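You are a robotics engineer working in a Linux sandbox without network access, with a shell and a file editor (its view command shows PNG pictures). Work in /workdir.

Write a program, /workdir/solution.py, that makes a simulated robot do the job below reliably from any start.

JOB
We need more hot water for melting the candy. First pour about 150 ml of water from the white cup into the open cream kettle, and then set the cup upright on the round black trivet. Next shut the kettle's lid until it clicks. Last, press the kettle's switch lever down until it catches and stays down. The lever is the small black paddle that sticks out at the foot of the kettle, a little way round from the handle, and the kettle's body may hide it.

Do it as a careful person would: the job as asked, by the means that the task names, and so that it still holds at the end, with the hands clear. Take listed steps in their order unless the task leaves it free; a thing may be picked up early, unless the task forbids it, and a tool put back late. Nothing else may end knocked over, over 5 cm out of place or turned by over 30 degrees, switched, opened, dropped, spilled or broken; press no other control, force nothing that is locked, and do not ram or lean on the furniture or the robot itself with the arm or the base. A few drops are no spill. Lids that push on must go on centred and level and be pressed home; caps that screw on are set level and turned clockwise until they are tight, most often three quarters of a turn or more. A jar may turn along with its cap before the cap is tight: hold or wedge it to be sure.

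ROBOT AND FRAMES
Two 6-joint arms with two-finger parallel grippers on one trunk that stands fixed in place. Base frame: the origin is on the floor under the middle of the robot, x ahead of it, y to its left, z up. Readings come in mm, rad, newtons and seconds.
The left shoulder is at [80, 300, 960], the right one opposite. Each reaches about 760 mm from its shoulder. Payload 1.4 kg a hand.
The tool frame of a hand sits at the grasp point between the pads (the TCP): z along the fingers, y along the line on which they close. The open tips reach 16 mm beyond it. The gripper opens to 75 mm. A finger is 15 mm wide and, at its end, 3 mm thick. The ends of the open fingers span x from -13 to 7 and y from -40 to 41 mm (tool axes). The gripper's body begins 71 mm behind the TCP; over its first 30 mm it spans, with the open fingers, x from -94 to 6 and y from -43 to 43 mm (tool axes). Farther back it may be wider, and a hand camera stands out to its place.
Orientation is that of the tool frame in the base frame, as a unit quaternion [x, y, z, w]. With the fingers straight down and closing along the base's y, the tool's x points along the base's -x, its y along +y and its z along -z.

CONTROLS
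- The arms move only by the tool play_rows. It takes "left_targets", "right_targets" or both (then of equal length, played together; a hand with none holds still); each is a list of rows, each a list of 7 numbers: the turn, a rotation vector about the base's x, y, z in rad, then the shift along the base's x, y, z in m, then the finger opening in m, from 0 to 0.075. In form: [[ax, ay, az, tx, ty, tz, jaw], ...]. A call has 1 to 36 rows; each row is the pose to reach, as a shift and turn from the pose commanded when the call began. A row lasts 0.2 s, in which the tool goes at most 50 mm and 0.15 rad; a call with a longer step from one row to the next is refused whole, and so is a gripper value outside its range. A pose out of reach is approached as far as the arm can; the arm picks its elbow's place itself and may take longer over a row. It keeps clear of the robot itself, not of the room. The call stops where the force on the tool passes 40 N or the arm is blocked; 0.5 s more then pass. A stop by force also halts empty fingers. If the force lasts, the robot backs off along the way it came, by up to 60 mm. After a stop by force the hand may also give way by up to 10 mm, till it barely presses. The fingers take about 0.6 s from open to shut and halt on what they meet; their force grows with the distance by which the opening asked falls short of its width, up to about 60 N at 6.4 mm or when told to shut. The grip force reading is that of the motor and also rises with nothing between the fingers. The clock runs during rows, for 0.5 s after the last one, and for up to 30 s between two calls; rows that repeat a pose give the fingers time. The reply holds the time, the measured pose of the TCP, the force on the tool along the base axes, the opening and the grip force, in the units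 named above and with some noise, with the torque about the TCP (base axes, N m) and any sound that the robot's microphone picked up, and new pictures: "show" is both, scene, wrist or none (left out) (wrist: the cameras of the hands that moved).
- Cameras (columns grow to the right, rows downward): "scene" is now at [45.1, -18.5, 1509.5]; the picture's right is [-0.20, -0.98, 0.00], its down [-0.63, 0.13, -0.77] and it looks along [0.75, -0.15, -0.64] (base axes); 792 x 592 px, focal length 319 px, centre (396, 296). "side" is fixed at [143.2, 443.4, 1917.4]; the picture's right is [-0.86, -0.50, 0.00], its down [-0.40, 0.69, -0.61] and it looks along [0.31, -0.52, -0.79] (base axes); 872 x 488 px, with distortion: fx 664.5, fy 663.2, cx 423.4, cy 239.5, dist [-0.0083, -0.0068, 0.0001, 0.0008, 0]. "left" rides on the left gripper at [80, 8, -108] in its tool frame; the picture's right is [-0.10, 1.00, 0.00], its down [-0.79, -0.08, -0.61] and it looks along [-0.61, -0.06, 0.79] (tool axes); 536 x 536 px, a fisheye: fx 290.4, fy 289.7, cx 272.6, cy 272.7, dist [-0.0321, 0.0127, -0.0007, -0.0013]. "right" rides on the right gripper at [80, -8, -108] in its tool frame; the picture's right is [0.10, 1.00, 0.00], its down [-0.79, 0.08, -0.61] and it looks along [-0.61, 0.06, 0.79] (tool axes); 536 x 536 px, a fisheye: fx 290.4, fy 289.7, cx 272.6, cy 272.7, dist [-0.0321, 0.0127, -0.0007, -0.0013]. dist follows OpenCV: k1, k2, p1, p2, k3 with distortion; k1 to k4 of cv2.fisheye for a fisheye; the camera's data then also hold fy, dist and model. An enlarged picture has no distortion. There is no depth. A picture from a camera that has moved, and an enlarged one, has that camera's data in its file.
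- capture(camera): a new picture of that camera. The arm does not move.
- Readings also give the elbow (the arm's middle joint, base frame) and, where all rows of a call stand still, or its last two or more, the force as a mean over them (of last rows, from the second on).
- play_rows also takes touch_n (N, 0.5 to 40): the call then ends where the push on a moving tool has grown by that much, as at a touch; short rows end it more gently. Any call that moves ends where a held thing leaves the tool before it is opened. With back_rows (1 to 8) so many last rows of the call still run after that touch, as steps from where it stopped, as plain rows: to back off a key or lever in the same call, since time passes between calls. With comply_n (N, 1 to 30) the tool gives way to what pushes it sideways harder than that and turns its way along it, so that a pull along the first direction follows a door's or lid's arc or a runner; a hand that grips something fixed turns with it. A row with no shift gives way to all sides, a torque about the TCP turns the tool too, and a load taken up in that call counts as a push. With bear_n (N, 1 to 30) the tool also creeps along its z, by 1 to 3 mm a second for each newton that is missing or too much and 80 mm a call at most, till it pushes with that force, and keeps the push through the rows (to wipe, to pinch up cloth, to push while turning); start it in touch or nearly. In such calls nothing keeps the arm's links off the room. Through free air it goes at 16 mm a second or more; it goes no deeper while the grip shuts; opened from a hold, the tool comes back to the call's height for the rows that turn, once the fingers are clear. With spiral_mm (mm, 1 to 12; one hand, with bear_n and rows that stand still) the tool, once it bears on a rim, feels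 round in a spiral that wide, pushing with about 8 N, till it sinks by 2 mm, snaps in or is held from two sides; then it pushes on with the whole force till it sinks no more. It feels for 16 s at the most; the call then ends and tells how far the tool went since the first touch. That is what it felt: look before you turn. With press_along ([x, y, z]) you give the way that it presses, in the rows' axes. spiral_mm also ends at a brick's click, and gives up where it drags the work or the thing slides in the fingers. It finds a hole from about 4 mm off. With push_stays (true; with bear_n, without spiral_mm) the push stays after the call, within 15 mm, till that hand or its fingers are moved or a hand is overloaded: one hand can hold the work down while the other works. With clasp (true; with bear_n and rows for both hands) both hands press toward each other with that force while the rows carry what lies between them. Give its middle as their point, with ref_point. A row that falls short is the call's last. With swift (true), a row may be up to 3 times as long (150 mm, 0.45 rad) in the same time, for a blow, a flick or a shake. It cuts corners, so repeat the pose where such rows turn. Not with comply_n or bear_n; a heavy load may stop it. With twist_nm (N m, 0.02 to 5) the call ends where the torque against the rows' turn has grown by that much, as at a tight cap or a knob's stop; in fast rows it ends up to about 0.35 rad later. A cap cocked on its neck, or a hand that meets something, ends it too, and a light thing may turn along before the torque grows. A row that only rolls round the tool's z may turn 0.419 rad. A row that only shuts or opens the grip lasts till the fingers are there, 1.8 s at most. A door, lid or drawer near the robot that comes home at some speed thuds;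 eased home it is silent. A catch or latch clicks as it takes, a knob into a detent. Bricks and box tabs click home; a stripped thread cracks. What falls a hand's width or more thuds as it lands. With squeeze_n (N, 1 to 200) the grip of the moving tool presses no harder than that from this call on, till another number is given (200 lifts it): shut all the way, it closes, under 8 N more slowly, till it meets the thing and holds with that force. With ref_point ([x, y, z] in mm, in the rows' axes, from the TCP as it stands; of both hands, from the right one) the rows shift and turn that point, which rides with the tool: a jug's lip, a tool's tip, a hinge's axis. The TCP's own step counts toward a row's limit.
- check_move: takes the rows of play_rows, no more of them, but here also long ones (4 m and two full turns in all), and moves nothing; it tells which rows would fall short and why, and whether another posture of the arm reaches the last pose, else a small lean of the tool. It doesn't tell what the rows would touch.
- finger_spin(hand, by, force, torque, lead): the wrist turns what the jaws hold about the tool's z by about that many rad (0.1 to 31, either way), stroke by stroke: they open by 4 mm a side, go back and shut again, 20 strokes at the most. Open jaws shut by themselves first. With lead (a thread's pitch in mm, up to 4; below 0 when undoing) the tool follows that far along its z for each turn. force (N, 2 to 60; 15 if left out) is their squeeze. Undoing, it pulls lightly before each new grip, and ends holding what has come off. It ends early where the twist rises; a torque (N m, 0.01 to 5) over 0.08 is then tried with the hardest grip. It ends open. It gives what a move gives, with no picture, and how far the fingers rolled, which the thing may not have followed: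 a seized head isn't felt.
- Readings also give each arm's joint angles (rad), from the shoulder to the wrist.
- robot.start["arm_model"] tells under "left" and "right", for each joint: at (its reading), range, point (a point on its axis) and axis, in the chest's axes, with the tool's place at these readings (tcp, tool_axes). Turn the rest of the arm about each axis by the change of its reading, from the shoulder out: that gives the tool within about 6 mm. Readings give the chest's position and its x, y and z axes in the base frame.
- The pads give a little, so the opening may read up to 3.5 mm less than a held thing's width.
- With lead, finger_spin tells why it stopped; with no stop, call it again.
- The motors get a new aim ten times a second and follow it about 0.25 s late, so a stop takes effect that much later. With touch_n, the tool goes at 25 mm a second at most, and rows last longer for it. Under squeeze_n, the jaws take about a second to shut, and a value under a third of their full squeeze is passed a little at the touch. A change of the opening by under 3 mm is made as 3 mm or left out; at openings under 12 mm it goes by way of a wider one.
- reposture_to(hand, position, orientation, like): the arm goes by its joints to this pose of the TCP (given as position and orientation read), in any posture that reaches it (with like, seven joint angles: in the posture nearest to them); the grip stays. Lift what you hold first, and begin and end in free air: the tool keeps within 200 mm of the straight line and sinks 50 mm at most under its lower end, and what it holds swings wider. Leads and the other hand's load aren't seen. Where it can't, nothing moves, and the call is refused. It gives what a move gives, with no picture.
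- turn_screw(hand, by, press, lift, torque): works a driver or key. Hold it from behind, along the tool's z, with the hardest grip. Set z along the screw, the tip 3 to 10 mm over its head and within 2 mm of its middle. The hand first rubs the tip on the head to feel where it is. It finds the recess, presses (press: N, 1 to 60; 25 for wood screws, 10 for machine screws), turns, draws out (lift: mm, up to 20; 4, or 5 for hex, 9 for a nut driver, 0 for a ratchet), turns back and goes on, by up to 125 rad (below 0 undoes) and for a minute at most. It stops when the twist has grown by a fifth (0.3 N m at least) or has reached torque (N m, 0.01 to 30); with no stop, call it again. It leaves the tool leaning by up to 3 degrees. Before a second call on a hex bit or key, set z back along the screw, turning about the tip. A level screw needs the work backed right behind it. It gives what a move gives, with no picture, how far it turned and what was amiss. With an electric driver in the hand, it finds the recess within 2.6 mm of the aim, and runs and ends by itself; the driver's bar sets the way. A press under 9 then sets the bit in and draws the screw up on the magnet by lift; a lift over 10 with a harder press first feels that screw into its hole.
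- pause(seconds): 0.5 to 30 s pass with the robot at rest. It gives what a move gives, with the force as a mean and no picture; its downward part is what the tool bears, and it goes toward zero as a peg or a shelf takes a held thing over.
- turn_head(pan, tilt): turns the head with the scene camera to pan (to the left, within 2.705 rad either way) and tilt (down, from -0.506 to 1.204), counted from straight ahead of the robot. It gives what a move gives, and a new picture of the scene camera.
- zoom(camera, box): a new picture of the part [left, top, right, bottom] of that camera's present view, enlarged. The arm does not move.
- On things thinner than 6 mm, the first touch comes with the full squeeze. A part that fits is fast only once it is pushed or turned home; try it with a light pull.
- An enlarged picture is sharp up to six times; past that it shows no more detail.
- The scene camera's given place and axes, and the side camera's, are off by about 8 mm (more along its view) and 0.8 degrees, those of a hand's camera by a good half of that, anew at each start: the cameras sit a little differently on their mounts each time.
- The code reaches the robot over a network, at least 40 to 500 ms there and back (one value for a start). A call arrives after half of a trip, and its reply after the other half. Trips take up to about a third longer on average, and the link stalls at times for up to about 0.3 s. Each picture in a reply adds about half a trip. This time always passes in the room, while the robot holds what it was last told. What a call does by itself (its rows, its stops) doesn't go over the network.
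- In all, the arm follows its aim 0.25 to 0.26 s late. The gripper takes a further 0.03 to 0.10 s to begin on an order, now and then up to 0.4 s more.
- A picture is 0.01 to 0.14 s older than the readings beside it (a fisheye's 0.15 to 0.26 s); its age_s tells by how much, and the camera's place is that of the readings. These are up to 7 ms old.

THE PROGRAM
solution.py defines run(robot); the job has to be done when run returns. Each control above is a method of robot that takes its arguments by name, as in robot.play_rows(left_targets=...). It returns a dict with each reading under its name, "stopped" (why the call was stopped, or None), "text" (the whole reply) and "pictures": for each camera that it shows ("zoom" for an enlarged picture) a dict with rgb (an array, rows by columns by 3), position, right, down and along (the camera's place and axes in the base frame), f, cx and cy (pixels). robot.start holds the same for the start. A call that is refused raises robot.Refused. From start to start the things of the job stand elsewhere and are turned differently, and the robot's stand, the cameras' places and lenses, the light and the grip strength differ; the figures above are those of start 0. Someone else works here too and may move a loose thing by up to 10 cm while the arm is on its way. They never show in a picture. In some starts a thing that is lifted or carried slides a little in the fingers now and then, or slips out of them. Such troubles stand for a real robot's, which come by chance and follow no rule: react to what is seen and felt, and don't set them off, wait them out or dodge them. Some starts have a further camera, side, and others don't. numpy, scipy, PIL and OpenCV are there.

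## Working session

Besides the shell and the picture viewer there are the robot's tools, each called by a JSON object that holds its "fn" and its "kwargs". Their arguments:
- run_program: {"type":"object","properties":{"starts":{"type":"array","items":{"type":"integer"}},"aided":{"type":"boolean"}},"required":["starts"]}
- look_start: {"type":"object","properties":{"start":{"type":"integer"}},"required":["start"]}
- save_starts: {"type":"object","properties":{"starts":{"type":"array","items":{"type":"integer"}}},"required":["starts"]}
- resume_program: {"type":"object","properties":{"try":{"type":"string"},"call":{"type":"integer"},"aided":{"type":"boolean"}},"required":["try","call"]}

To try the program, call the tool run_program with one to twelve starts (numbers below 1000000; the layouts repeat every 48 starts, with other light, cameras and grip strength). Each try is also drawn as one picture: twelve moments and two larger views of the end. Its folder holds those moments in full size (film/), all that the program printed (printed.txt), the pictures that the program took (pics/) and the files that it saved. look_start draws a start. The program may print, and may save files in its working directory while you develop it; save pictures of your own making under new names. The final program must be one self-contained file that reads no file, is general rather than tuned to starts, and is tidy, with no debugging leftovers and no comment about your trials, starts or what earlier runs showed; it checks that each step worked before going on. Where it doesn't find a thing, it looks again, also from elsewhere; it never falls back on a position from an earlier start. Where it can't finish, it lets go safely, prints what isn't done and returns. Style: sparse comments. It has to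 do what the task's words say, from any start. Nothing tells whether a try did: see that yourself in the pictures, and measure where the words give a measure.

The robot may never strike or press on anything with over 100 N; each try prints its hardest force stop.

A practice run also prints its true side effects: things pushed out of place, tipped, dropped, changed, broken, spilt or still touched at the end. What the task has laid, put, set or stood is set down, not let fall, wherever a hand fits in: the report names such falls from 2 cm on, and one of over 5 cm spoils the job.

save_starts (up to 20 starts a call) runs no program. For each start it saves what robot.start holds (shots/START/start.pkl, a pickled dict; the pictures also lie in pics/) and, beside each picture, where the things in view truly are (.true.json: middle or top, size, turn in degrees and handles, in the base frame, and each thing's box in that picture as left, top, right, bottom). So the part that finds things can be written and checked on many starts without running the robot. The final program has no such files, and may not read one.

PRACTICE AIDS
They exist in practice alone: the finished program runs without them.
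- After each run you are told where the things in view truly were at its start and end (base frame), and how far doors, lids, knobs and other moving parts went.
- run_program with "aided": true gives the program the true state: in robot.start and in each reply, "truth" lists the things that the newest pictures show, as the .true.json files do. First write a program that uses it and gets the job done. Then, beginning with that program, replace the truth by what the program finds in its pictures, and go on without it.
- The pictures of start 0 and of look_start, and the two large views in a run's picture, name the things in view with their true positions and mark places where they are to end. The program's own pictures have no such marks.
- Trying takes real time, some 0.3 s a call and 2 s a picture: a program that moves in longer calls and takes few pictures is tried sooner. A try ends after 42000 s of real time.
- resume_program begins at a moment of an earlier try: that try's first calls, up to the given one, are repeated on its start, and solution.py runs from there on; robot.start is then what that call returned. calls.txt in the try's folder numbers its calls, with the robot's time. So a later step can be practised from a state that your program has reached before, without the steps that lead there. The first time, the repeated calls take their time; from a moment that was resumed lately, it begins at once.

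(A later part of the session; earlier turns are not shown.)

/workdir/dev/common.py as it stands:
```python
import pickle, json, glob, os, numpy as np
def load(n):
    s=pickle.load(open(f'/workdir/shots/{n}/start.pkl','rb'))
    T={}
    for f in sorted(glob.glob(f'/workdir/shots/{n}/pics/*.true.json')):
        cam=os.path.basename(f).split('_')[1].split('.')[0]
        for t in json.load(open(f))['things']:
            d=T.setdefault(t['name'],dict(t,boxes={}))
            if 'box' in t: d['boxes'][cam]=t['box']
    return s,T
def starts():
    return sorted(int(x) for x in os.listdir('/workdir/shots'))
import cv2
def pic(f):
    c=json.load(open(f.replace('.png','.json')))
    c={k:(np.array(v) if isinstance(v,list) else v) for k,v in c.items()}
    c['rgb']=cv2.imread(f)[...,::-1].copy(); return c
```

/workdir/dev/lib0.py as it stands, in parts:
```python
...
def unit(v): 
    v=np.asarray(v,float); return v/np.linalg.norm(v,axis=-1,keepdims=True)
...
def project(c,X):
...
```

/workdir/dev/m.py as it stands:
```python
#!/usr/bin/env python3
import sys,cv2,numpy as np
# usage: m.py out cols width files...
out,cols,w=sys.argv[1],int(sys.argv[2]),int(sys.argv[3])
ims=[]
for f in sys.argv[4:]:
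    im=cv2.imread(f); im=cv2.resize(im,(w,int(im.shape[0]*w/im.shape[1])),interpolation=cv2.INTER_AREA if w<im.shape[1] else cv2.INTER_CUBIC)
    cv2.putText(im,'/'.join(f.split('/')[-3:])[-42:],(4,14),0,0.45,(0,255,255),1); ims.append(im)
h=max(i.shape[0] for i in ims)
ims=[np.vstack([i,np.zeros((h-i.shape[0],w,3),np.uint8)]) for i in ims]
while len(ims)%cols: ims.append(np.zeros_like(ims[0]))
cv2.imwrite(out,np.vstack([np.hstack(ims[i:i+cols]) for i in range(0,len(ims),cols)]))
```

{"fn": "run_program", "kwargs": {"starts": [1,2,3,8,10,15,27,32], "aided": true}}

```text
start 1: the program ran to its end; ended at 3 s after 4 calls; force stops 0; side effects: none; picture: runs/005_start1/film.png
truly, at the start (base frame, mm): white cup middle [540.0, -43.0, 958.0], turned 102.0 degrees; kettle middle [550.0, 180.0, 1024.0], turned 110.0 degrees; trivet middle [426.0, -246.0, 919.0], turned -91.0 degrees; kettle lid middle [542.0, 200.0, 1182.0], turned to 82.0 degrees (shut 0.0, open 82.0); kettle switch middle [633.0, 235.0, 948.0], turned to 0.0 degrees (shut 0.0, open 14.0); hob four zone key middle [422.0, 493.0, 916.0], slid to -0.0 (shut 0.0, open 2.0); oven temperature dial middle [315.0, 453.0, 816.0], turned to -0.0 degrees (shut 0.0, open 260.0); hob three zone key middle [422.0, 533.0, 916.0], slid to -0.0 (shut 0.0, open 2.0); hob two zone key middle [422.0, 573.0, 916.0], slid to -0.0 (shut 0.0, open 2.0); kettle base middle [561.0, 150.0, 921.0], turned -71.0 degrees; hob one zone key middle [422.0, 613.0, 916.0], slid to -0.0 (shut 0.0, open 2.0); hob plus key middle [422.0, 673.0, 916.0], slid to -0.0 (shut 0.0, open 2.0); hob minus key middle [422.0, 713.0, 916.0], slid to -0.0 (shut 0.0, open 2.0)
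truly, at the end (base frame, mm): white cup middle [540.0, -43.0, 958.0], turned 102.0 degrees; kettle middle [550.0, 180.0, 1024.0], turned 110.0 degrees; trivet middle [426.0, -246.0, 919.0], turned -91.0 degrees; kettle lid middle [542.0, 200.0, 1182.0], turned to 82.0 degrees (shut 0.0, open 82.0); kettle switch middle [633.0, 235.0, 948.0], turned to 0.0 degrees (shut 0.0, open 14.0); hob four zone key middle [422.0, 493.0, 916.0], slid to -0.0 (shut 0.0, open 2.0); oven temperature dial middle [315.0, 453.0, 816.0], turned to -0.0 degrees (shut 0.0, open 260.0); hob three zone key middle [422.0, 533.0, 916.0], slid to -0.0 (shut 0.0, open 2.0); hob two zone key middle [422.0, 573.0, 916.0], slid to -0.0 (shut 0.0, open 2.0); kettle base middle [561.0, 150.0, 921.0], turned -71.0 degrees; hob one zone key middle [422.0, 613.0, 916.0], slid to -0.0 (shut 0.0, open 2.0); hob plus key middle [422.0, 673.0, 916.0], slid to -0.0 (shut 0.0, open 2.0); hob minus key middle [422.0, 713.0, 916.0], slid to -0.0 (shut 0.0, open 2.0)
truly, parts that move: kettle lid turns from 0 (shut) to 82 (open) degrees: 82 at the start, 82 to 82 on the way, 82 at the end; kettle switch turns from 0 (shut) to 14 (open) degrees: 0 at the start, 0 to 0 on the way, 0 at the end; hob four zone key slides from 0 (shut) to 2 (open) mm: -0 at the start, -0 to -0 on the way, -0 at the end; oven temperature dial turns from 0 (shut) to 260 (open) degrees: -0 at the start, -0 to -0 on the way, -0 at the end; hob three zone key slides from 0 (shut) to 2 (open) mm: -0 at the start, -0 to -0 on the way, -0 at the end; hob two zone key slides from 0 (shut) to 2 (open) mm: -0 at the start, -0 to -0 on the way, -0 at the end; hob one zone key slides from 0 (shut) to 2 (open) mm: -0 at the start, -0 to -0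 on the way, -0 at the end; hob plus key slides from 0 (shut) to 2 (open) mm: -0 at the start, -0 to -0 on the way, -0 at the end

start 2: the program ran to its end; ended at 1 s after 4 calls; force stops 0; side effects: none; picture: runs/005_start2/film.png
truly, at the start (base frame, mm): white cup middle [529.0, -54.0, 958.0], turned -171.0 degrees; kettle middle [550.0, 180.0, 1024.0], turned 110.0 degrees; trivet middle [514.0, -225.0, 919.0], turned 12.0 degrees; kettle lid middle [542.0, 200.0, 1182.0], turned to 82.0 degrees (shut 0.0, open 82.0); kettle switch middle [633.0, 235.0, 948.0], turned to 0.0 degrees (shut 0.0, open 14.0); hob four zone key middle [422.0, 493.0, 916.0], slid to -0.0 (shut 0.0, open 2.0); oven temperature dial middle [315.0, 453.0, 816.0], turned to -0.0 degrees (shut 0.0, open 260.0); hob three zone key middle [422.0, 533.0, 916.0], slid to -0.0 (shut 0.0, open 2.0); kettle base middle [561.0, 150.0, 921.0], turned -71.0 degrees; hob two zone key middle [422.0, 573.0, 916.0], slid to -0.0 (shut 0.0, open 2.0); hob one zone key middle [422.0, 613.0, 916.0], slid to -0.0 (shut 0.0, open 2.0); hob plus key middle [422.0, 673.0, 916.0], slid to -0.0 (shut 0.0, open 2.0); hob minus key middle [422.0, 713.0, 916.0], slid to -0.0 (shut 0.0, open 2.0)
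truly, at the end (base frame, mm): white cup middle [529.0, -54.0, 958.0], turned -171.0 degrees; kettle middle [550.0, 180.0, 1024.0], turned 110.0 degrees; trivet middle [514.0, -225.0, 919.0], turned 12.0 degrees; kettle lid middle [542.0, 200.0, 1182.0], turned to 82.0 degrees (shut 0.0, open 82.0); kettle switch middle [633.0, 235.0, 948.0], turned to 0.0 degrees (shut 0.0, open 14.0); hob four zone key middle [422.0, 493.0, 916.0], slid to -0.0 (shut 0.0, open 2.0); oven temperature dial middle [315.0, 453.0, 816.0], turned to -0.0 degrees (shut 0.0, open 260.0); hob three zone key middle [422.0, 533.0, 916.0], slid to -0.0 (shut 0.0, open 2.0); kettle base middle [561.0, 150.0, 921.0], turned -71.0 degrees; hob two zone key middle [422.0, 573.0, 916.0], slid to -0.0 (shut 0.0, open 2.0); hob one zone key middle [422.0, 613.0, 916.0], slid to -0.0 (shut 0.0, open 2.0); hob plus key middle [422.0, 673.0, 916.0], slid to -0.0 (shut 0.0, open 2.0); hob minus key middle [422.0, 713.0, 916.0], slid to -0.0 (shut 0.0, open 2.0)
truly, parts that move: kettle lid turns from 0 (shut) to 82 (open) degrees: 82 at the start, 82 to 82 on the way, 82 at the end; kettle switch turns from 0 (shut) to 14 (open) degrees: 0 at the start, 0 to 0 on the way, 0 at the end; hob four zone key slides from 0 (shut) to 2 (open) mm: -0 at the start, -0 to -0 on the way, -0 at the end; oven temperature dial turns from 0 (shut) to 260 (open) degrees: -0 at the start, -0 to -0 on the way, -0 at the end; hob three zone key slides from 0 (shut) to 2 (open) mm: -0 at the start, -0 to -0 on the way, -0 at the end; hob two zone key slides from 0 (shut) to 2 (open) mm: -0 at the start, -0 to -0 on the way, -0 at the end; hob one zone key slides from 0 (shut) to 2 (open) mm: -0 at the start, -0 to -0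 on the way, -0 at the end; hob plus key slides from 0 (shut) to 2 (open) mm: -0 at the start, -0 to -0 on the way, -0 at the end

start 3: the program ran to its end; ended at 0 s after 4 calls; force stops 0; side effects: none; picture: runs/005_start3/film.png
truly, at the start (base frame, mm): white cup middle [399.0, -149.0, 958.0], turned 136.0 degrees; kettle middle [550.0, 80.0, 1024.0], turned 110.0 degrees; trivet middle [542.0, -342.0, 919.0], turned 69.0 degrees; kettle lid middle [542.0, 100.0, 1182.0], turned to 82.0 degrees (shut 0.0, open 82.0); kettle switch middle [633.0, 135.0, 948.0], turned to 0.0 degrees (shut 0.0, open 14.0); hob four zone key middle [422.0, 393.0, 916.0], slid to -0.0 (shut 0.0, open 2.0); hob three zone key middle [422.0, 433.0, 916.0], slid to -0.0 (shut 0.0, open 2.0); oven temperature dial middle [315.0, 353.0, 816.0], turned to -0.0 degrees (shut 0.0, open 260.0); hob two zone key middle [422.0, 473.0, 916.0], slid to -0.0 (shut 0.0, open 2.0); hob one zone key middle [422.0, 513.0, 916.0], slid to -0.0 (shut 0.0, open 2.0); hob plus key middle [422.0, 573.0, 916.0], slid to -0.0 (shut 0.0, open 2.0); hob minus key middle [422.0, 613.0, 916.0], slid to -0.0 (shut 0.0, open 2.0); kettle base middle [561.0, 50.0, 921.0], turned -71.0 degrees; hob power key middle [422.0, 653.0, 916.0], slid to -0.0 (shut 0.0, open 2.0); oven mode dial middle [315.0, 693.0, 816.0], turned to -0.0 degrees (shut 0.0, open 270.0)
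truly, at the end (base frame, mm): white cup middle [399.0, -149.0, 958.0], turned 136.0 degrees; kettle middle [550.0, 80.0, 1024.0], turned 110.0 degrees; trivet middle [542.0, -342.0, 919.0], turned 69.0 degrees; kettle lid middle [542.0, 100.0, 1182.0], turned to 82.0 degrees (shut 0.0, open 82.0); kettle switch middle [633.0, 135.0, 948.0], turned to 0.0 degrees (shut 0.0, open 14.0); hob four zone key middle [422.0, 393.0, 916.0], slid to -0.0 (shut 0.0, open 2.0); hob three zone key middle [422.0, 433.0, 916.0], slid to -0.0 (shut 0.0, open 2.0); oven temperature dial middle [315.0, 353.0, 816.0], turned to -0.0 degrees (shut 0.0, open 260.0); hob two zone key middle [422.0, 473.0, 916.0], slid to -0.0 (shut 0.0, open 2.0); hob one zone key middle [422.0, 513.0, 916.0], slid to -0.0 (shut 0.0, open 2.0); hob plus key middle [422.0, 573.0, 916.0], slid to -0.0 (shut 0.0, open 2.0); hob minus key middle [422.0, 613.0, 916.0], slid to -0.0 (shut 0.0, open 2.0); kettle base middle [561.0, 50.0, 921.0], turned -71.0 degrees; hob power key middle [422.0, 653.0, 916.0], slid to -0.0 (shut 0.0, open 2.0); oven mode dial middle [315.0, 693.0, 816.0], turned to -0.0 degrees (shut 0.0, open 270.0)
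truly, parts that move: kettle lid turns from 0 (shut) to 82 (open) degrees: 82 at the start, 82 to 82 on the way, 82 at the end; kettle switch turns from 0 (shut) to 14 (open) degrees: 0 at the start, 0 to 0 on the way, 0 at the end; hob four zone key slides from 0 (shut) to 2 (open) mm: -0 at the start, -0 to -0 on the way, -0 at the end; hob three zone key slides from 0 (shut) to 2 (open) mm: -0 at the start, -0 to -0 on the way, -0 at the end; oven temperature dial turns from 0 (shut) to 260 (open) degrees: -0 at the start, -0 to -0 on the way, -0 at the end; hob two zone key slides from 0 (shut) to 2 (open) mm: -0 at the start, -0 to -0 on the way, -0 at the end; hob one zone key slides from 0 (shut) to 2 (open) mm: -0 at the start, -0 to -0 on the way, -0 at the end; hob plus key slides from 0 (shut) to 2 (open) mm: -0 at the start, -0 to -0 on the way, -0 at the end

start 8: the program ran to its end; ended at 3 s after 4 calls; force stops 0; side effects: none; picture: runs/005_start8/film.png
truly, at the start (base frame, mm): white cup middle [417.0, -119.0, 958.0], turned -93.0 degrees; kettle middle [600.0, 30.0, 1024.0], turned 110.0 degrees; trivet middle [566.0, -309.0, 919.0], turned 32.0 degrees; kettle lid middle [592.0, 50.0, 1182.0], turned to 82.0 degrees (shut 0.0, open 82.0); kettle switch middle [683.0, 85.0, 948.0], turned to 0.0 degrees (shut 0.0, open 14.0); oven temperature dial middle [365.0, 303.0, 816.0], turned to -0.0 degrees (shut 0.0, open 260.0); hob four zone key middle [472.0, 343.0, 916.0], slid to -0.0 (shut 0.0, open 2.0); hob three zone key middle [472.0, 383.0, 916.0], slid to -0.0 (shut 0.0, open 2.0); hob two zone key middle [472.0, 423.0, 916.0], slid to -0.0 (shut 0.0, open 2.0); hob one zone key middle [472.0, 463.0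, 916.0], slid to -0.0 (shut 0.0, open 2.0); hob plus key middle [472.0, 523.0, 916.0], slid to -0.0 (shut 0.0, open 2.0); hob minus key middle [472.0, 563.0, 916.0], slid to -0.0 (shut 0.0, open 2.0); hob power key middle [472.0, 603.0, 916.0], slid to -0.0 (shut 0.0, open 2.0); oven mode dial middle [365.0, 643.0, 816.0], turned to -0.0 degrees (shut 0.0, open 270.0); oven door middle [394.0, 473.0, 530.0], turned to -0.0 degrees (shut 0.0, open 88.0); kettle base middle [611.0, 0.0, 921.0], turned -71.0 degrees
truly, at the end (base frame, mm): white cup middle [417.0, -119.0, 958.0], turned -93.0 degrees; kettle middle [600.0, 30.0, 1024.0], turned 110.0 degrees; trivet middle [566.0, -309.0, 919.0], turned 32.0 degrees; kettle lid middle [592.0, 50.0, 1182.0], turned to 82.0 degrees (shut 0.0, open 82.0); kettle switch middle [683.0, 85.0, 948.0], turned to 0.0 degrees (shut 0.0, open 14.0); oven temperature dial middle [365.0, 303.0, 816.0], turned to -0.0 degrees (shut 0.0, open 260.0); hob four zone key middle [472.0, 343.0, 916.0], slid to -0.0 (shut 0.0, open 2.0); hob three zone key middle [472.0, 383.0, 916.0], slid to -0.0 (shut 0.0, open 2.0); hob two zone key middle [472.0, 423.0, 916.0], slid to -0.0 (shut 0.0, open 2.0); hob one zone key middle [472.0, 463.0, 916.0], slid to -0.0 (shut 0.0, open 2.0); hob plus key middle [472.0, 523.0, 916.0], slid to -0.0 (shut 0.0, open 2.0); hob minus key middle [472.0, 563.0, 916.0], slid to -0.0 (shut 0.0, open 2.0); hob power key middle [472.0, 603.0, 916.0], slid to -0.0 (shut 0.0, open 2.0); oven mode dial middle [365.0, 643.0, 816.0], turned to -0.0 degrees (shut 0.0, open 270.0); oven door middle [394.0, 473.0, 530.0], turned to -0.0 degrees (shut 0.0, open 88.0); kettle base middle [611.0, 0.0, 921.0], turned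 -71.0 degrees
truly, parts that move: kettle lid turns from 0 (shut) to 82 (open) degrees: 82 at the start, 82 to 82 on the way, 82 at the end; kettle switch turns from 0 (shut) to 14 (open) degrees: 0 at the start, 0 to 0 on the way, 0 at the end; oven temperature dial turns from 0 (shut) to 260 (open) degrees: -0 at the start, -0 to -0 on the way, -0 at the end; hob four zone key slides from 0 (shut) to 2 (open) mm: -0 at the start, -0 to -0 on the way, -0 at the end; hob three zone key slides from 0 (shut) to 2 (open) mm: -0 at the start, -0 to -0 on the way, -0 at the end; hob two zone key slides from 0 (shut) to 2 (open) mm: -0 at the start, -0 to -0 on the way, -0 at the end; hob one zone key slides from 0 (shut) to 2 (open) mm: -0 at the start, -0 to -0 on the way, -0 at the end; hob plus key slides from 0 (shut) to 2 (open) mm: -0 at the start, -0 to -0 on the way, -0 at the end

start 10: the program ran to its end; ended at 2 s after 4 calls; force stops 0; side effects: none; picture: runs/005_start10/film.png
truly, at the start (base frame, mm): white cup middle [423.0, 59.0, 958.0], turned 104.0 degrees; kettle middle [600.0, 230.0, 1024.0], turned 110.0 degrees; trivet middle [464.0, -171.0, 919.0], turned 17.0 degrees; kettle lid middle [592.0, 250.0, 1182.0], turned to 82.0 degrees (shut 0.0, open 82.0); kettle switch middle [683.0, 285.0, 948.0], turned to 0.0 degrees (shut 0.0, open 14.0); oven temperature dial middle [365.0, 503.0, 816.0], turned to -0.0 degrees (shut 0.0, open 260.0); hob four zone key middle [472.0, 543.0, 916.0], slid to -0.0 (shut 0.0, open 2.0); kettle base middle [611.0, 200.0, 921.0], turned -71.0 degrees; hob three zone key middle [472.0, 583.0, 916.0], slid to -0.0 (shut 0.0, open 2.0); hob two zone key middle [472.0, 623.0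, 916.0], slid to -0.0 (shut 0.0, open 2.0); hob one zone key middle [472.0, 663.0, 916.0], slid to -0.0 (shut 0.0, open 2.0); kitchen unit cupboard door middle [427.0, 95.0, 515.0], turned to 0.0 degrees (shut 0.0, open 94.0)
truly, at the end (base frame, mm): white cup middle [423.0, 59.0, 958.0], turned 104.0 degrees; kettle middle [600.0, 230.0, 1024.0], turned 110.0 degrees; trivet middle [464.0, -171.0, 919.0], turned 17.0 degrees; kettle lid middle [592.0, 250.0, 1182.0], turned to 82.0 degrees (shut 0.0, open 82.0); kettle switch middle [683.0, 285.0, 948.0], turned to 0.0 degrees (shut 0.0, open 14.0); oven temperature dial middle [365.0, 503.0, 816.0], turned to -0.0 degrees (shut 0.0, open 260.0); hob four zone key middle [472.0, 543.0, 916.0], slid to -0.0 (shut 0.0, open 2.0); kettle base middle [611.0, 200.0, 921.0], turned -71.0 degrees; hob three zone key middle [472.0, 583.0, 916.0], slid to -0.0 (shut 0.0, open 2.0); hob two zone key middle [472.0, 623.0, 916.0], slid to -0.0 (shut 0.0, open 2.0); hob one zone key middle [472.0, 663.0, 916.0], slid to -0.0 (shut 0.0, open 2.0); kitchen unit cupboard door middle [427.0, 95.0, 515.0], turned to 0.0 degrees (shut 0.0, open 94.0)
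truly, parts that move: kettle lid turns from 0 (shut) to 82 (open) degrees: 82 at the start, 82 to 82 on the way, 82 at the end; kettle switch turns from 0 (shut) to 14 (open) degrees: 0 at the start, 0 to 0 on the way, 0 at the end; oven temperature dial turns from 0 (shut) to 260 (open) degrees: -0 at the start, -0 to -0 on the way, -0 at the end; hob four zone key slides from 0 (shut) to 2 (open) mm: -0 at the start, -0 to -0 on the way, -0 at the end; hob three zone key slides from 0 (shut) to 2 (open) mm: -0 at the start, -0 to -0 on the way, -0 at the end; hob two zone key slides from 0 (shut) to 2 (open) mm: -0 at the start, -0 to -0 on the way, -0 at the end; hob one zone key slides from 0 (shut) to 2 (open) mm: -0 at the start, -0 to -0 on the way, -0 at the end; kitchen unit cupboard door turns from 0 (shut) to 94 (open) degrees: 0 at the start, 0 to 0 on the way, 0 at the end

start 15: the program ran to its end; ended at 1 s after 4 calls; force stops 0; side effects: none; picture: runs/005_start15/film.png
truly, at the start (base frame, mm): white cup middle [427.0, -19.0, 958.0], turned -75.0 degrees; kettle middle [600.0, 180.0, 1024.0], turned 110.0 degrees; trivet middle [472.0, -222.0, 919.0], turned -154.0 degrees; kettle lid middle [592.0, 200.0, 1182.0], turned to 82.0 degrees (shut 0.0, open 82.0); kettle switch middle [683.0, 235.0, 948.0], turned to 0.0 degrees (shut 0.0, open 14.0); oven temperature dial middle [365.0, 453.0, 816.0], turned to -0.0 degrees (shut 0.0, open 260.0); hob four zone key middle [472.0, 493.0, 916.0], slid to -0.0 (shut 0.0, open 2.0); hob three zone key middle [472.0, 533.0, 916.0], slid to -0.0 (shut 0.0, open 2.0); hob two zone key middle [472.0, 573.0, 916.0], slid to -0.0 (shut 0.0, open 2.0); kettle base middle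 [611.0, 150.0, 921.0], turned -71.0 degrees; hob one zone key middle [472.0, 613.0, 916.0], slid to -0.0 (shut 0.0, open 2.0); hob plus key middle [472.0, 673.0, 916.0], slid to -0.0 (shut 0.0, open 2.0)
truly, at the end (base frame, mm): white cup middle [427.0, -19.0, 958.0], turned -75.0 degrees; kettle middle [600.0, 180.0, 1024.0], turned 110.0 degrees; trivet middle [472.0, -222.0, 919.0], turned -154.0 degrees; kettle lid middle [592.0, 200.0, 1182.0], turned to 82.0 degrees (shut 0.0, open 82.0); kettle switch middle [683.0, 235.0, 948.0], turned to 0.0 degrees (shut 0.0, open 14.0); oven temperature dial middle [365.0, 453.0, 816.0], turned to -0.0 degrees (shut 0.0, open 260.0); hob four zone key middle [472.0, 493.0, 916.0], slid to -0.0 (shut 0.0, open 2.0); hob three zone key middle [472.0, 533.0, 916.0], slid to -0.0 (shut 0.0, open 2.0); hob two zone key middle [472.0, 573.0, 916.0], slid to -0.0 (shut 0.0, open 2.0); kettle base middle [611.0, 150.0, 921.0], turned -71.0 degrees; hob one zone key middle [472.0, 613.0, 916.0], slid to -0.0 (shut 0.0, open 2.0); hob plus key middle [472.0, 673.0, 916.0], slid to -0.0 (shut 0.0, open 2.0)
truly, parts that move: kettle lid turns from 0 (shut) to 82 (open) degrees: 82 at the start, 82 to 82 on the way, 82 at the end; kettle switch turns from 0 (shut) to 14 (open) degrees: 0 at the start, 0 to 0 on the way, 0 at the end; oven temperature dial turns from 0 (shut) to 260 (open) degrees: -0 at the start, -0 to -0 on the way, -0 at the end; hob four zone key slides from 0 (shut) to 2 (open) mm: -0 at the start, -0 to -0 on the way, -0 at the end; hob three zone key slides from 0 (shut) to 2 (open) mm: -0 at the start, -0 to -0 on the way, -0 at the end; hob two zone key slides from 0 (shut) to 2 (open) mm: -0 at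 the start, -0 to -0 on the way, -0 at the end; hob one zone key slides from 0 (shut) to 2 (open) mm: -0 at the start, -0 to -0 on the way, -0 at the end; hob plus key slides from 0 (shut) to 2 (open) mm: -0 at the start, -0 to -0 on the way, -0 at the end

start 27: the program ran to its end; ended at 1 s after 4 calls; force stops 0; side effects: none; picture: runs/005_start27/film.png
truly, at the start (base frame, mm): white cup middle [462.0, -26.0, 958.0], turned 175.0 degrees; kettle middle [650.0, 80.0, 1024.0], turned 110.0 degrees; trivet middle [614.0, -344.0, 919.0], turned 175.0 degrees; kettle lid middle [642.0, 100.0, 1182.0], turned to 82.0 degrees (shut 0.0, open 82.0); kettle switch middle [733.0, 135.0, 948.0], turned to 0.0 degrees (shut 0.0, open 14.0); oven temperature dial middle [415.0, 353.0, 816.0], turned to 0.0 degrees (shut 0.0, open 260.0); hob three zone key middle [522.0, 433.0, 916.0], slid to -0.0 (shut 0.0, open 2.0); hob two zone key middle [522.0, 473.0, 916.0], slid to -0.0 (shut 0.0, open 2.0); hob one zone key middle [522.0, 513.0, 916.0], slid to -0.0 (shut 0.0, open 2.0); hob plus key middle [522.0, 573.0, 916.0], slid to -0.0 (shut 0.0, open 2.0); hob minus key middle [522.0, 613.0, 916.0], slid to -0.0 (shut 0.0, open 2.0); oven mode dial middle [415.0, 693.0, 816.0], turned to -0.0 degrees (shut 0.0, open 270.0); hob power key middle [522.0, 653.0, 916.0], slid to -0.0 (shut 0.0, open 2.0); kettle base middle [661.0, 50.0, 921.0], turned -71.0 degrees; oven door middle [444.0, 523.0, 530.0], turned to -0.0 degrees (shut 0.0, open 88.0)
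truly, at the end (base frame, mm): white cup middle [462.0, -26.0, 958.0], turned 175.0 degrees; kettle middle [650.0, 80.0, 1024.0], turned 110.0 degrees; trivet middle [614.0, -344.0, 919.0], turned 175.0 degrees; kettle lid middle [642.0, 100.0, 1182.0], turned to 82.0 degrees (shut 0.0, open 82.0); kettle switch middle [733.0, 135.0, 948.0], turned to 0.0 degrees (shut 0.0, open 14.0); oven temperature dial middle [415.0, 353.0, 816.0], turned to 0.0 degrees (shut 0.0, open 260.0); hob three zone key middle [522.0, 433.0, 916.0], slid to -0.0 (shut 0.0, open 2.0); hob two zone key middle [522.0, 473.0, 916.0], slid to -0.0 (shut 0.0, open 2.0); hob one zone key middle [522.0, 513.0, 916.0], slid to -0.0 (shut 0.0, open 2.0); hob plus key middle [522.0, 573.0, 916.0], slid to -0.0 (shut 0.0, open 2.0); hob minus key middle [522.0, 613.0, 916.0], slid to -0.0 (shut 0.0, open 2.0); oven mode dial middle [415.0, 693.0, 816.0], turned to -0.0 degrees (shut 0.0, open 270.0); hob power key middle [522.0, 653.0, 916.0], slid to -0.0 (shut 0.0, open 2.0); kettle base middle [661.0, 50.0, 921.0], turned -71.0 degrees; oven door middle [444.0, 523.0, 530.0], turned to -0.0 degrees (shut 0.0, open 88.0)
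truly, parts that move: kettle lid turns from 0 (shut) to 82 (open) degrees: 82 at the start, 82 to 82 on the way, 82 at the end; kettle switch turns from 0 (shut) to 14 (open) degrees: 0 at the start, 0 to 0 on the way, 0 at the end; oven temperature dial turns from 0 (shut) to 260 (open) degrees: 0 at the start, 0 to 0 on the way, 0 at the end; hob three zone key slides from 0 (shut) to 2 (open) mm: -0 at the start, -0 to -0 on the way, -0 at the end; hob two zone key slides from 0 (shut) to 2 (open) mm: -0 at the start, -0 to -0 on the way, -0 at the end; hob one zone key slides from 0 (shut) to 2 (open) mm: -0 at the start, -0 to -0 on the way, -0 at the end; hob plus key slides from 0 (shut) to 2 (open) mm: -0 at the start, -0 to -0 on the way, -0 at the end; hob minus key slides from 0 (shut) to 2 (open) mm: -0 at the start, -0 to -0 on the way, -0 at the end

start 32: the program ran to its end; ended at 1 s after 4 calls; force stops 0; side effects: none; picture: runs/005_start32/film.png
truly, at the start (base frame, mm): white cup middle [584.0, -101.0, 958.0], turned -19.0 degrees; kettle middle [600.0, 130.0, 1024.0], turned 110.0 degrees; trivet middle [584.0, -307.0, 919.0], turned -67.0 degrees; kettle lid middle [592.0, 150.0, 1182.0], turned to 82.0 degrees (shut 0.0, open 82.0); kettle switch middle [683.0, 185.0, 948.0], turned to 0.0 degrees (shut 0.0, open 14.0); oven temperature dial middle [365.0, 403.0, 816.0], turned to -0.0 degrees (shut 0.0, open 260.0); hob four zone key middle [472.0, 443.0, 916.0], slid to -0.0 (shut 0.0, open 2.0); hob three zone key middle [472.0, 483.0, 916.0], slid to -0.0 (shut 0.0, open 2.0); hob two zone key middle [472.0, 523.0, 916.0], slid to -0.0 (shut 0.0, open 2.0); hob one zone key middle [472.0, 563.0, 916.0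], slid to -0.0 (shut 0.0, open 2.0); kettle base middle [611.0, 100.0, 921.0], turned -71.0 degrees; hob plus key middle [472.0, 623.0, 916.0], slid to -0.0 (shut 0.0, open 2.0)
truly, at the end (base frame, mm): white cup middle [584.0, -101.0, 958.0], turned -19.0 degrees; kettle middle [600.0, 130.0, 1024.0], turned 110.0 degrees; trivet middle [584.0, -307.0, 919.0], turned -67.0 degrees; kettle lid middle [592.0, 150.0, 1182.0], turned to 82.0 degrees (shut 0.0, open 82.0); kettle switch middle [683.0, 185.0, 948.0], turned to 0.0 degrees (shut 0.0, open 14.0); oven temperature dial middle [365.0, 403.0, 816.0], turned to -0.0 degrees (shut 0.0, open 260.0); hob four zone key middle [472.0, 443.0, 916.0], slid to -0.0 (shut 0.0, open 2.0); hob three zone key middle [472.0, 483.0, 916.0], slid to -0.0 (shut 0.0, open 2.0); hob two zone key middle [472.0, 523.0, 916.0], slid to -0.0 (shut 0.0, open 2.0); hob one zone key middle [472.0, 563.0, 916.0], slid to -0.0 (shut 0.0, open 2.0); kettle base middle [611.0, 100.0, 921.0], turned -71.0 degrees; hob plus key middle [472.0, 623.0, 916.0], slid to -0.0 (shut 0.0, open 2.0)
truly, parts that move: kettle lid turns from 0 (shut) to 82 (open) degrees: 82 at the start, 82 to 82 on the way, 82 at the end; kettle switch turns from 0 (shut) to 14 (open) degrees: 0 at the start, 0 to 0 on the way, 0 at the end; oven temperature dial turns from 0 (shut) to 260 (open) degrees: -0 at the start, -0 to -0 on the way, -0 at the end; hob four zone key slides from 0 (shut) to 2 (open) mm: -0 at the start, -0 to -0 on the way, -0 at the end; hob three zone key slides from 0 (shut) to 2 (open) mm: -0 at the start, -0 to -0 on the way, -0 at the end; hob two zone key slides from 0 (shut) to 2 (open) mm: -0 at the start, -0 to -0 on the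 way, -0 at the end; hob one zone key slides from 0 (shut) to 2 (open) mm: -0 at the start, -0 to -0 on the way, -0 at the end; hob plus key slides from 0 (shut) to 2 (open) mm: -0 at the start, -0 to -0 on the way, -0 at the end
```

```bash
cd /workdir; dev/m.py v/a.png 4 450 runs/005_start*/pics/001_zoom.png runs/005_start*/pics/003_zoom.png
```

```text
(no output)
```

View /workdir/v/a.png

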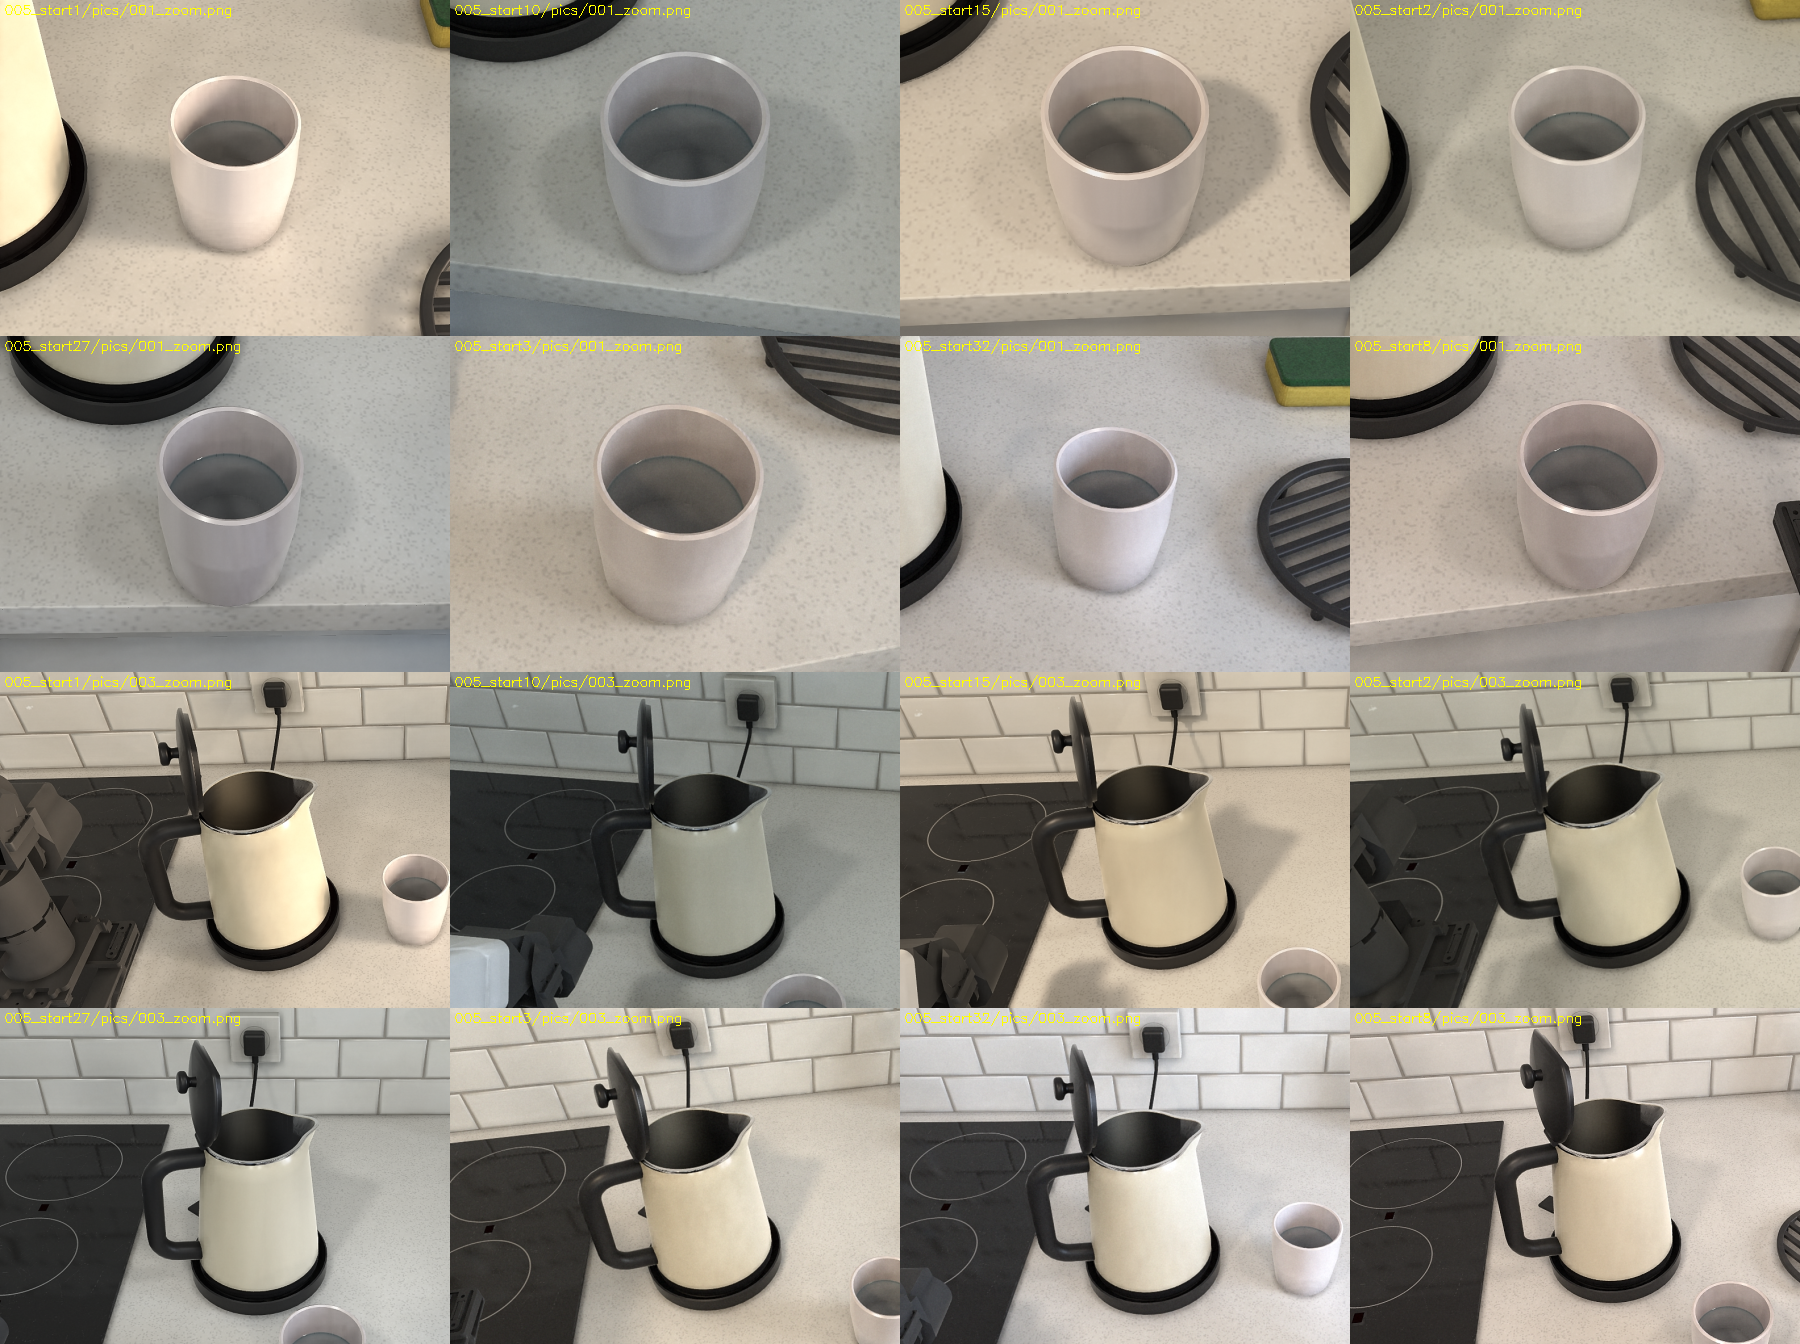

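```bash
cd /workdir; cat > dev/vis0.py <<'E'
from common import *; from lib0 import *
from scipy.optimize import least_squares
from scipy import ndimage as ndi
def sample(img,uv):
    sh=uv.shape[:-1]; m=uv.reshape(-1,2)
    if img.ndim==2: return ndi.map_coordinates(img,[m[:,1]-.5,m[:,0]-.5],order=1,mode='nearest').reshape(sh)
    return np.stack([sample(img[...,i],uv) for i in range(3)],-1)
def ring(c,r,n=90,R=np.eye(3),a=None):
    a=np.linspace(0,2*np.pi,n,endpoint=False) if a is None else a
    return np.asarray(c)+r*(np.cos(a)[:,None]*R[:,0]+np.sin(a)[:,None]*R[:,1])
def loggray(c,s=1.0): return cv2.GaussianBlur(np.log(c['rgb'].astype(np.float32).mean(2)+10),(0,0),s)
def edges(img,uv,nrm,reach,sign):
    t=np.arange(-reach,reach+.01,.5)
    v=sample(img,uv[:,None]+nrm[:,None]*t[None,:,None]); g=np.gradient(v,axis=1)*2
    g=g*sign if sign else abs(g)
    i=np.clip(np.argmax(g*np.exp(-.5*(t/reach)**2),1),1,len(t)-2); k=np.arange(len(uv))
    a,b,c=g[k,i-1],g[k,i],g[k,i+1]; d=np.clip(.5*(a-c)/np.minimum(a-2*b+c,-1e-9),-1,1)
    return uv+nrm*(t[i]+d*.5)[:,None],b
def normals(uv,ctr):
    t=np.gradient(uv,axis=0); n=unit(np.stack([t[:,1],-t[:,0]],1))
    return n*np.sign(((uv-ctr)*n).sum())
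def fit(c,img,f,x,reaches,sign):
    for reach in reaches:
        P,C=f(x); uv=project(c,P); n=normals(uv,project(c,C)); e,w=edges(img,uv,n,reach,sign)
        s=least_squares(lambda x:((project(c,f(x)[0])-e)*n).sum(1),x,loss='cauchy',f_scale=max(.5,reach/5)); x=s.x
    return x,np.median(abs(s.fun))
E
cat > dev/t1.py <<'E'
from vis0 import *
np.set_printoptions(precision=2,suppress=True,linewidth=170)
rows=[];res={}
for n in [1,2,3,8,10,15,27,32]:
  s,T=load(n); C=np.array(T['white cup']['centre']); C[2]=1005
  for k in (1,2):
    c=pic(f'/workdir/runs/005_start{n}/pics/00{k}_zoom.png'); im=loggray(c,1.2)
    g=np.mgrid[-40:41,-40:41].reshape(2,-1).T; O=C+np.c_[g,0*g[:,0]]
    d=sample(im,project(c,O[:,None]+ring([0,0,0],40,48)))-sample(im,project(c,O[:,None]+ring([0,0,0],36,48)))
    o=O[np.argmax(np.minimum(d,.12).mean(1))]
    x,e=fit(c,im,lambda x:(ring([x[0],x[1],1005],x[2]),[x[0],x[1],1005]),[o[0],o[1],38],[6,4,3],1)
    o=np.array([x[0],x[1],1005]); v=o-c['position']; az=np.arctan2(v[1],v[0])
    def wl(y):
        a=az+np.linspace(-1,1,40)*0.85
        return ring(o-[0,0,y[0]],x[2]+0.5,a=a),o-[0,0,y[0]]
    y,e2=fit(c,im,wl,[33.],[25,10,4],1)
    print(n,k,x[:2]-C[:2],'r %.2f'%x[2],'res %.2f'%e,'water',y,'%.2f'%e2,'elev %.0f'%np.degrees(np.arctan2(-v[2],np.hypot(*v[:2]))))
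    res[n,k]=(c,o,x[2])
    # polar view of the rim
    rr=np.arange(30,50,.25); pol=sample(c['rgb'].astype(np.float32),project(c,np.stack([ring(o,r*x[2]/38,a=az+np.linspace(-np.pi,np.pi,720)) for r in rr])))
    pol[::20,::6]=(255,0,0)
    rows.append(pol)
pickle.dump(res,open('/workdir/v/cups.pkl','wb'))
cv2.imwrite('/workdir/v/a.png',np.hstack([np.vstack(rows[::2]),np.vstack(rows[1::2])])[...,::-1])
E
cd dev; python3 t1.py
```

```text
1 1 [ 0.05 -3.78] r 39.44 res 0.30 water [40.29] 0.43 elev 45
1 2 [-5.42  3.51] r 40.03 res 0.25 water [42.18] 0.43 elev 53
2 1 [ 5.76 -1.7 ] r 39.97 res 0.12 water [41.57] 0.33 elev 46
2 2 [6.07 2.23] r 39.61 res 0.14 water [42.05] 0.42 elev 57
3 1 [-9.5   4.64] r 39.51 res 0.42 water [42.46] 0.44 elev 53
3 2 [20.04 -5.58] r 39.68 res 0.34 water [42.24] 0.43 elev 52
8 1 [ 3.15 -7.35] r 40.20 res 0.20 water [41.83] 0.47 elev 51
8 2 [-0.97 11.41] r 39.52 res 0.20 water [42.26] 0.38 elev 57
10 1 [ 0.68 -3.77] r 39.55 res 0.45 water [42.54] 0.35 elev 53
10 2 [ 13.02 -22.98] r 37.34 res 1.40 water [32.26] 0.96 elev 53
15 1 [5.42 0.84] r 40.15 res 0.12 water [42.39] 0.43 elev 52
15 2 [-5.51  1.79] r 39.85 res 0.28 water [42.76] 0.41 elev 59
27 1 [-4.28 -1.1 ] r 39.64 res 0.31 water [41.66] 0.42 elev 51
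27 2 [-7.75 -6.43] r 40.37 res 0.19 water [42.29] 0.39 elev 55
32 1 [-8.   11.84] r 39.30 res 0.18 water [40.46] 0.35 elev 43
32 2 [-10.23  -8.75] r 40.18 res 0.17 water [42.03] 0.42 elev 54[ WARN:0@6.776] global loadsave.cpp:1063 imwrite_ Unsupported depth image for selected encoder is fallbacked to CV_8U.
```

View /workdir/v/a.png

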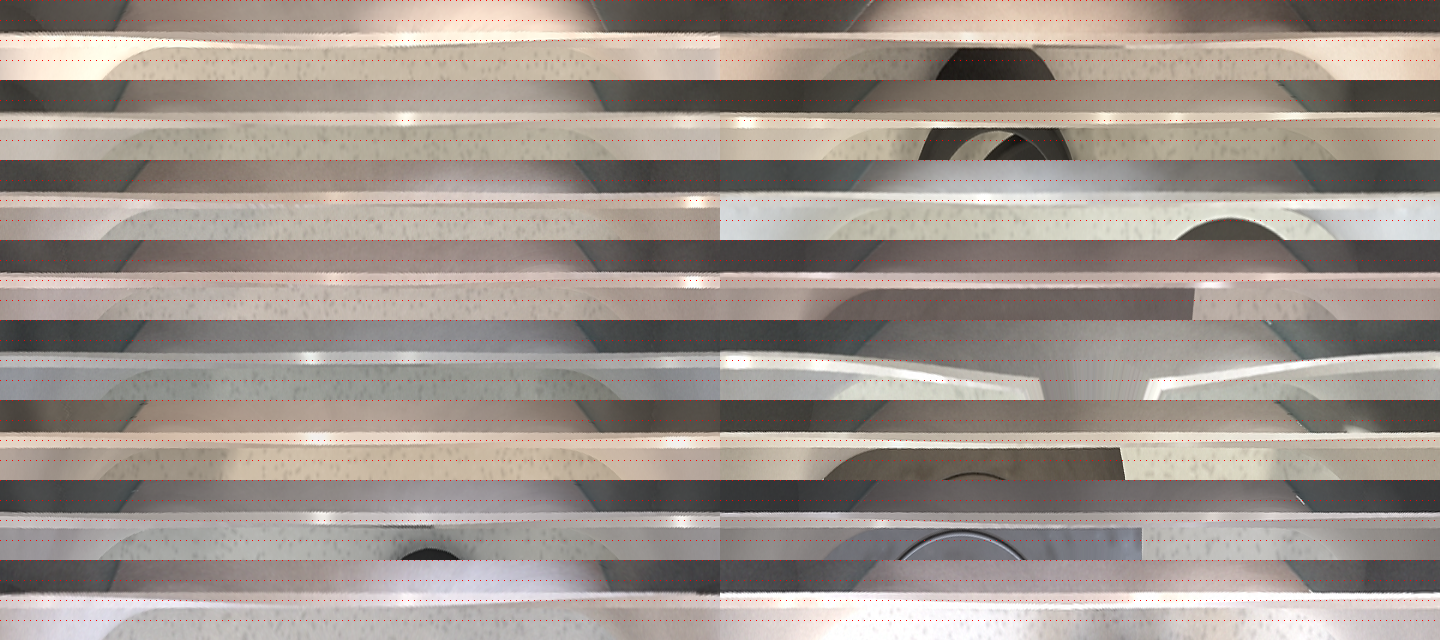

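```bash
cd /workdir/dev; cat > t2.py <<'E'
from vis0 import *
res=pickle.load(open('/workdir/v/cups.pkl','rb'))
prof=[(0,43.8),(20,43.8),(40,43.5),(50,43),(60,41.7),(70,39.8),(80,37.5),(90,34.5),(95,31)]
out=[]
for key in [(1,1),(32,1),(2,1),(15,2)]:
    c,o,r=res[key]; im=c['rgb'].astype(np.float32); im=np.clip((im-im.mean((0,1)))*2.5+128,0,255).astype(np.uint8)[...,::-1]
    im=cv2.resize(im,None,fx=2,fy=2,interpolation=cv2.INTER_CUBIC); k=r/39.8
    for d,rr in prof:
        for u,v in project(c,ring(o-[0,0,d*k],rr*k,120))*2: cv2.circle(im,(int(u),int(v)),1,(0,0,255),-1)
    u,v=(project(c,o-[0,0,42])*2).astype(int); out.append(cv2.getRectSubPix(im,(640,760),(float(u),float(v))))
cv2.imwrite('/workdir/v/a.png',np.hstack(out[:3]))
E
python3 t2.py
```

```text
(no output)
```

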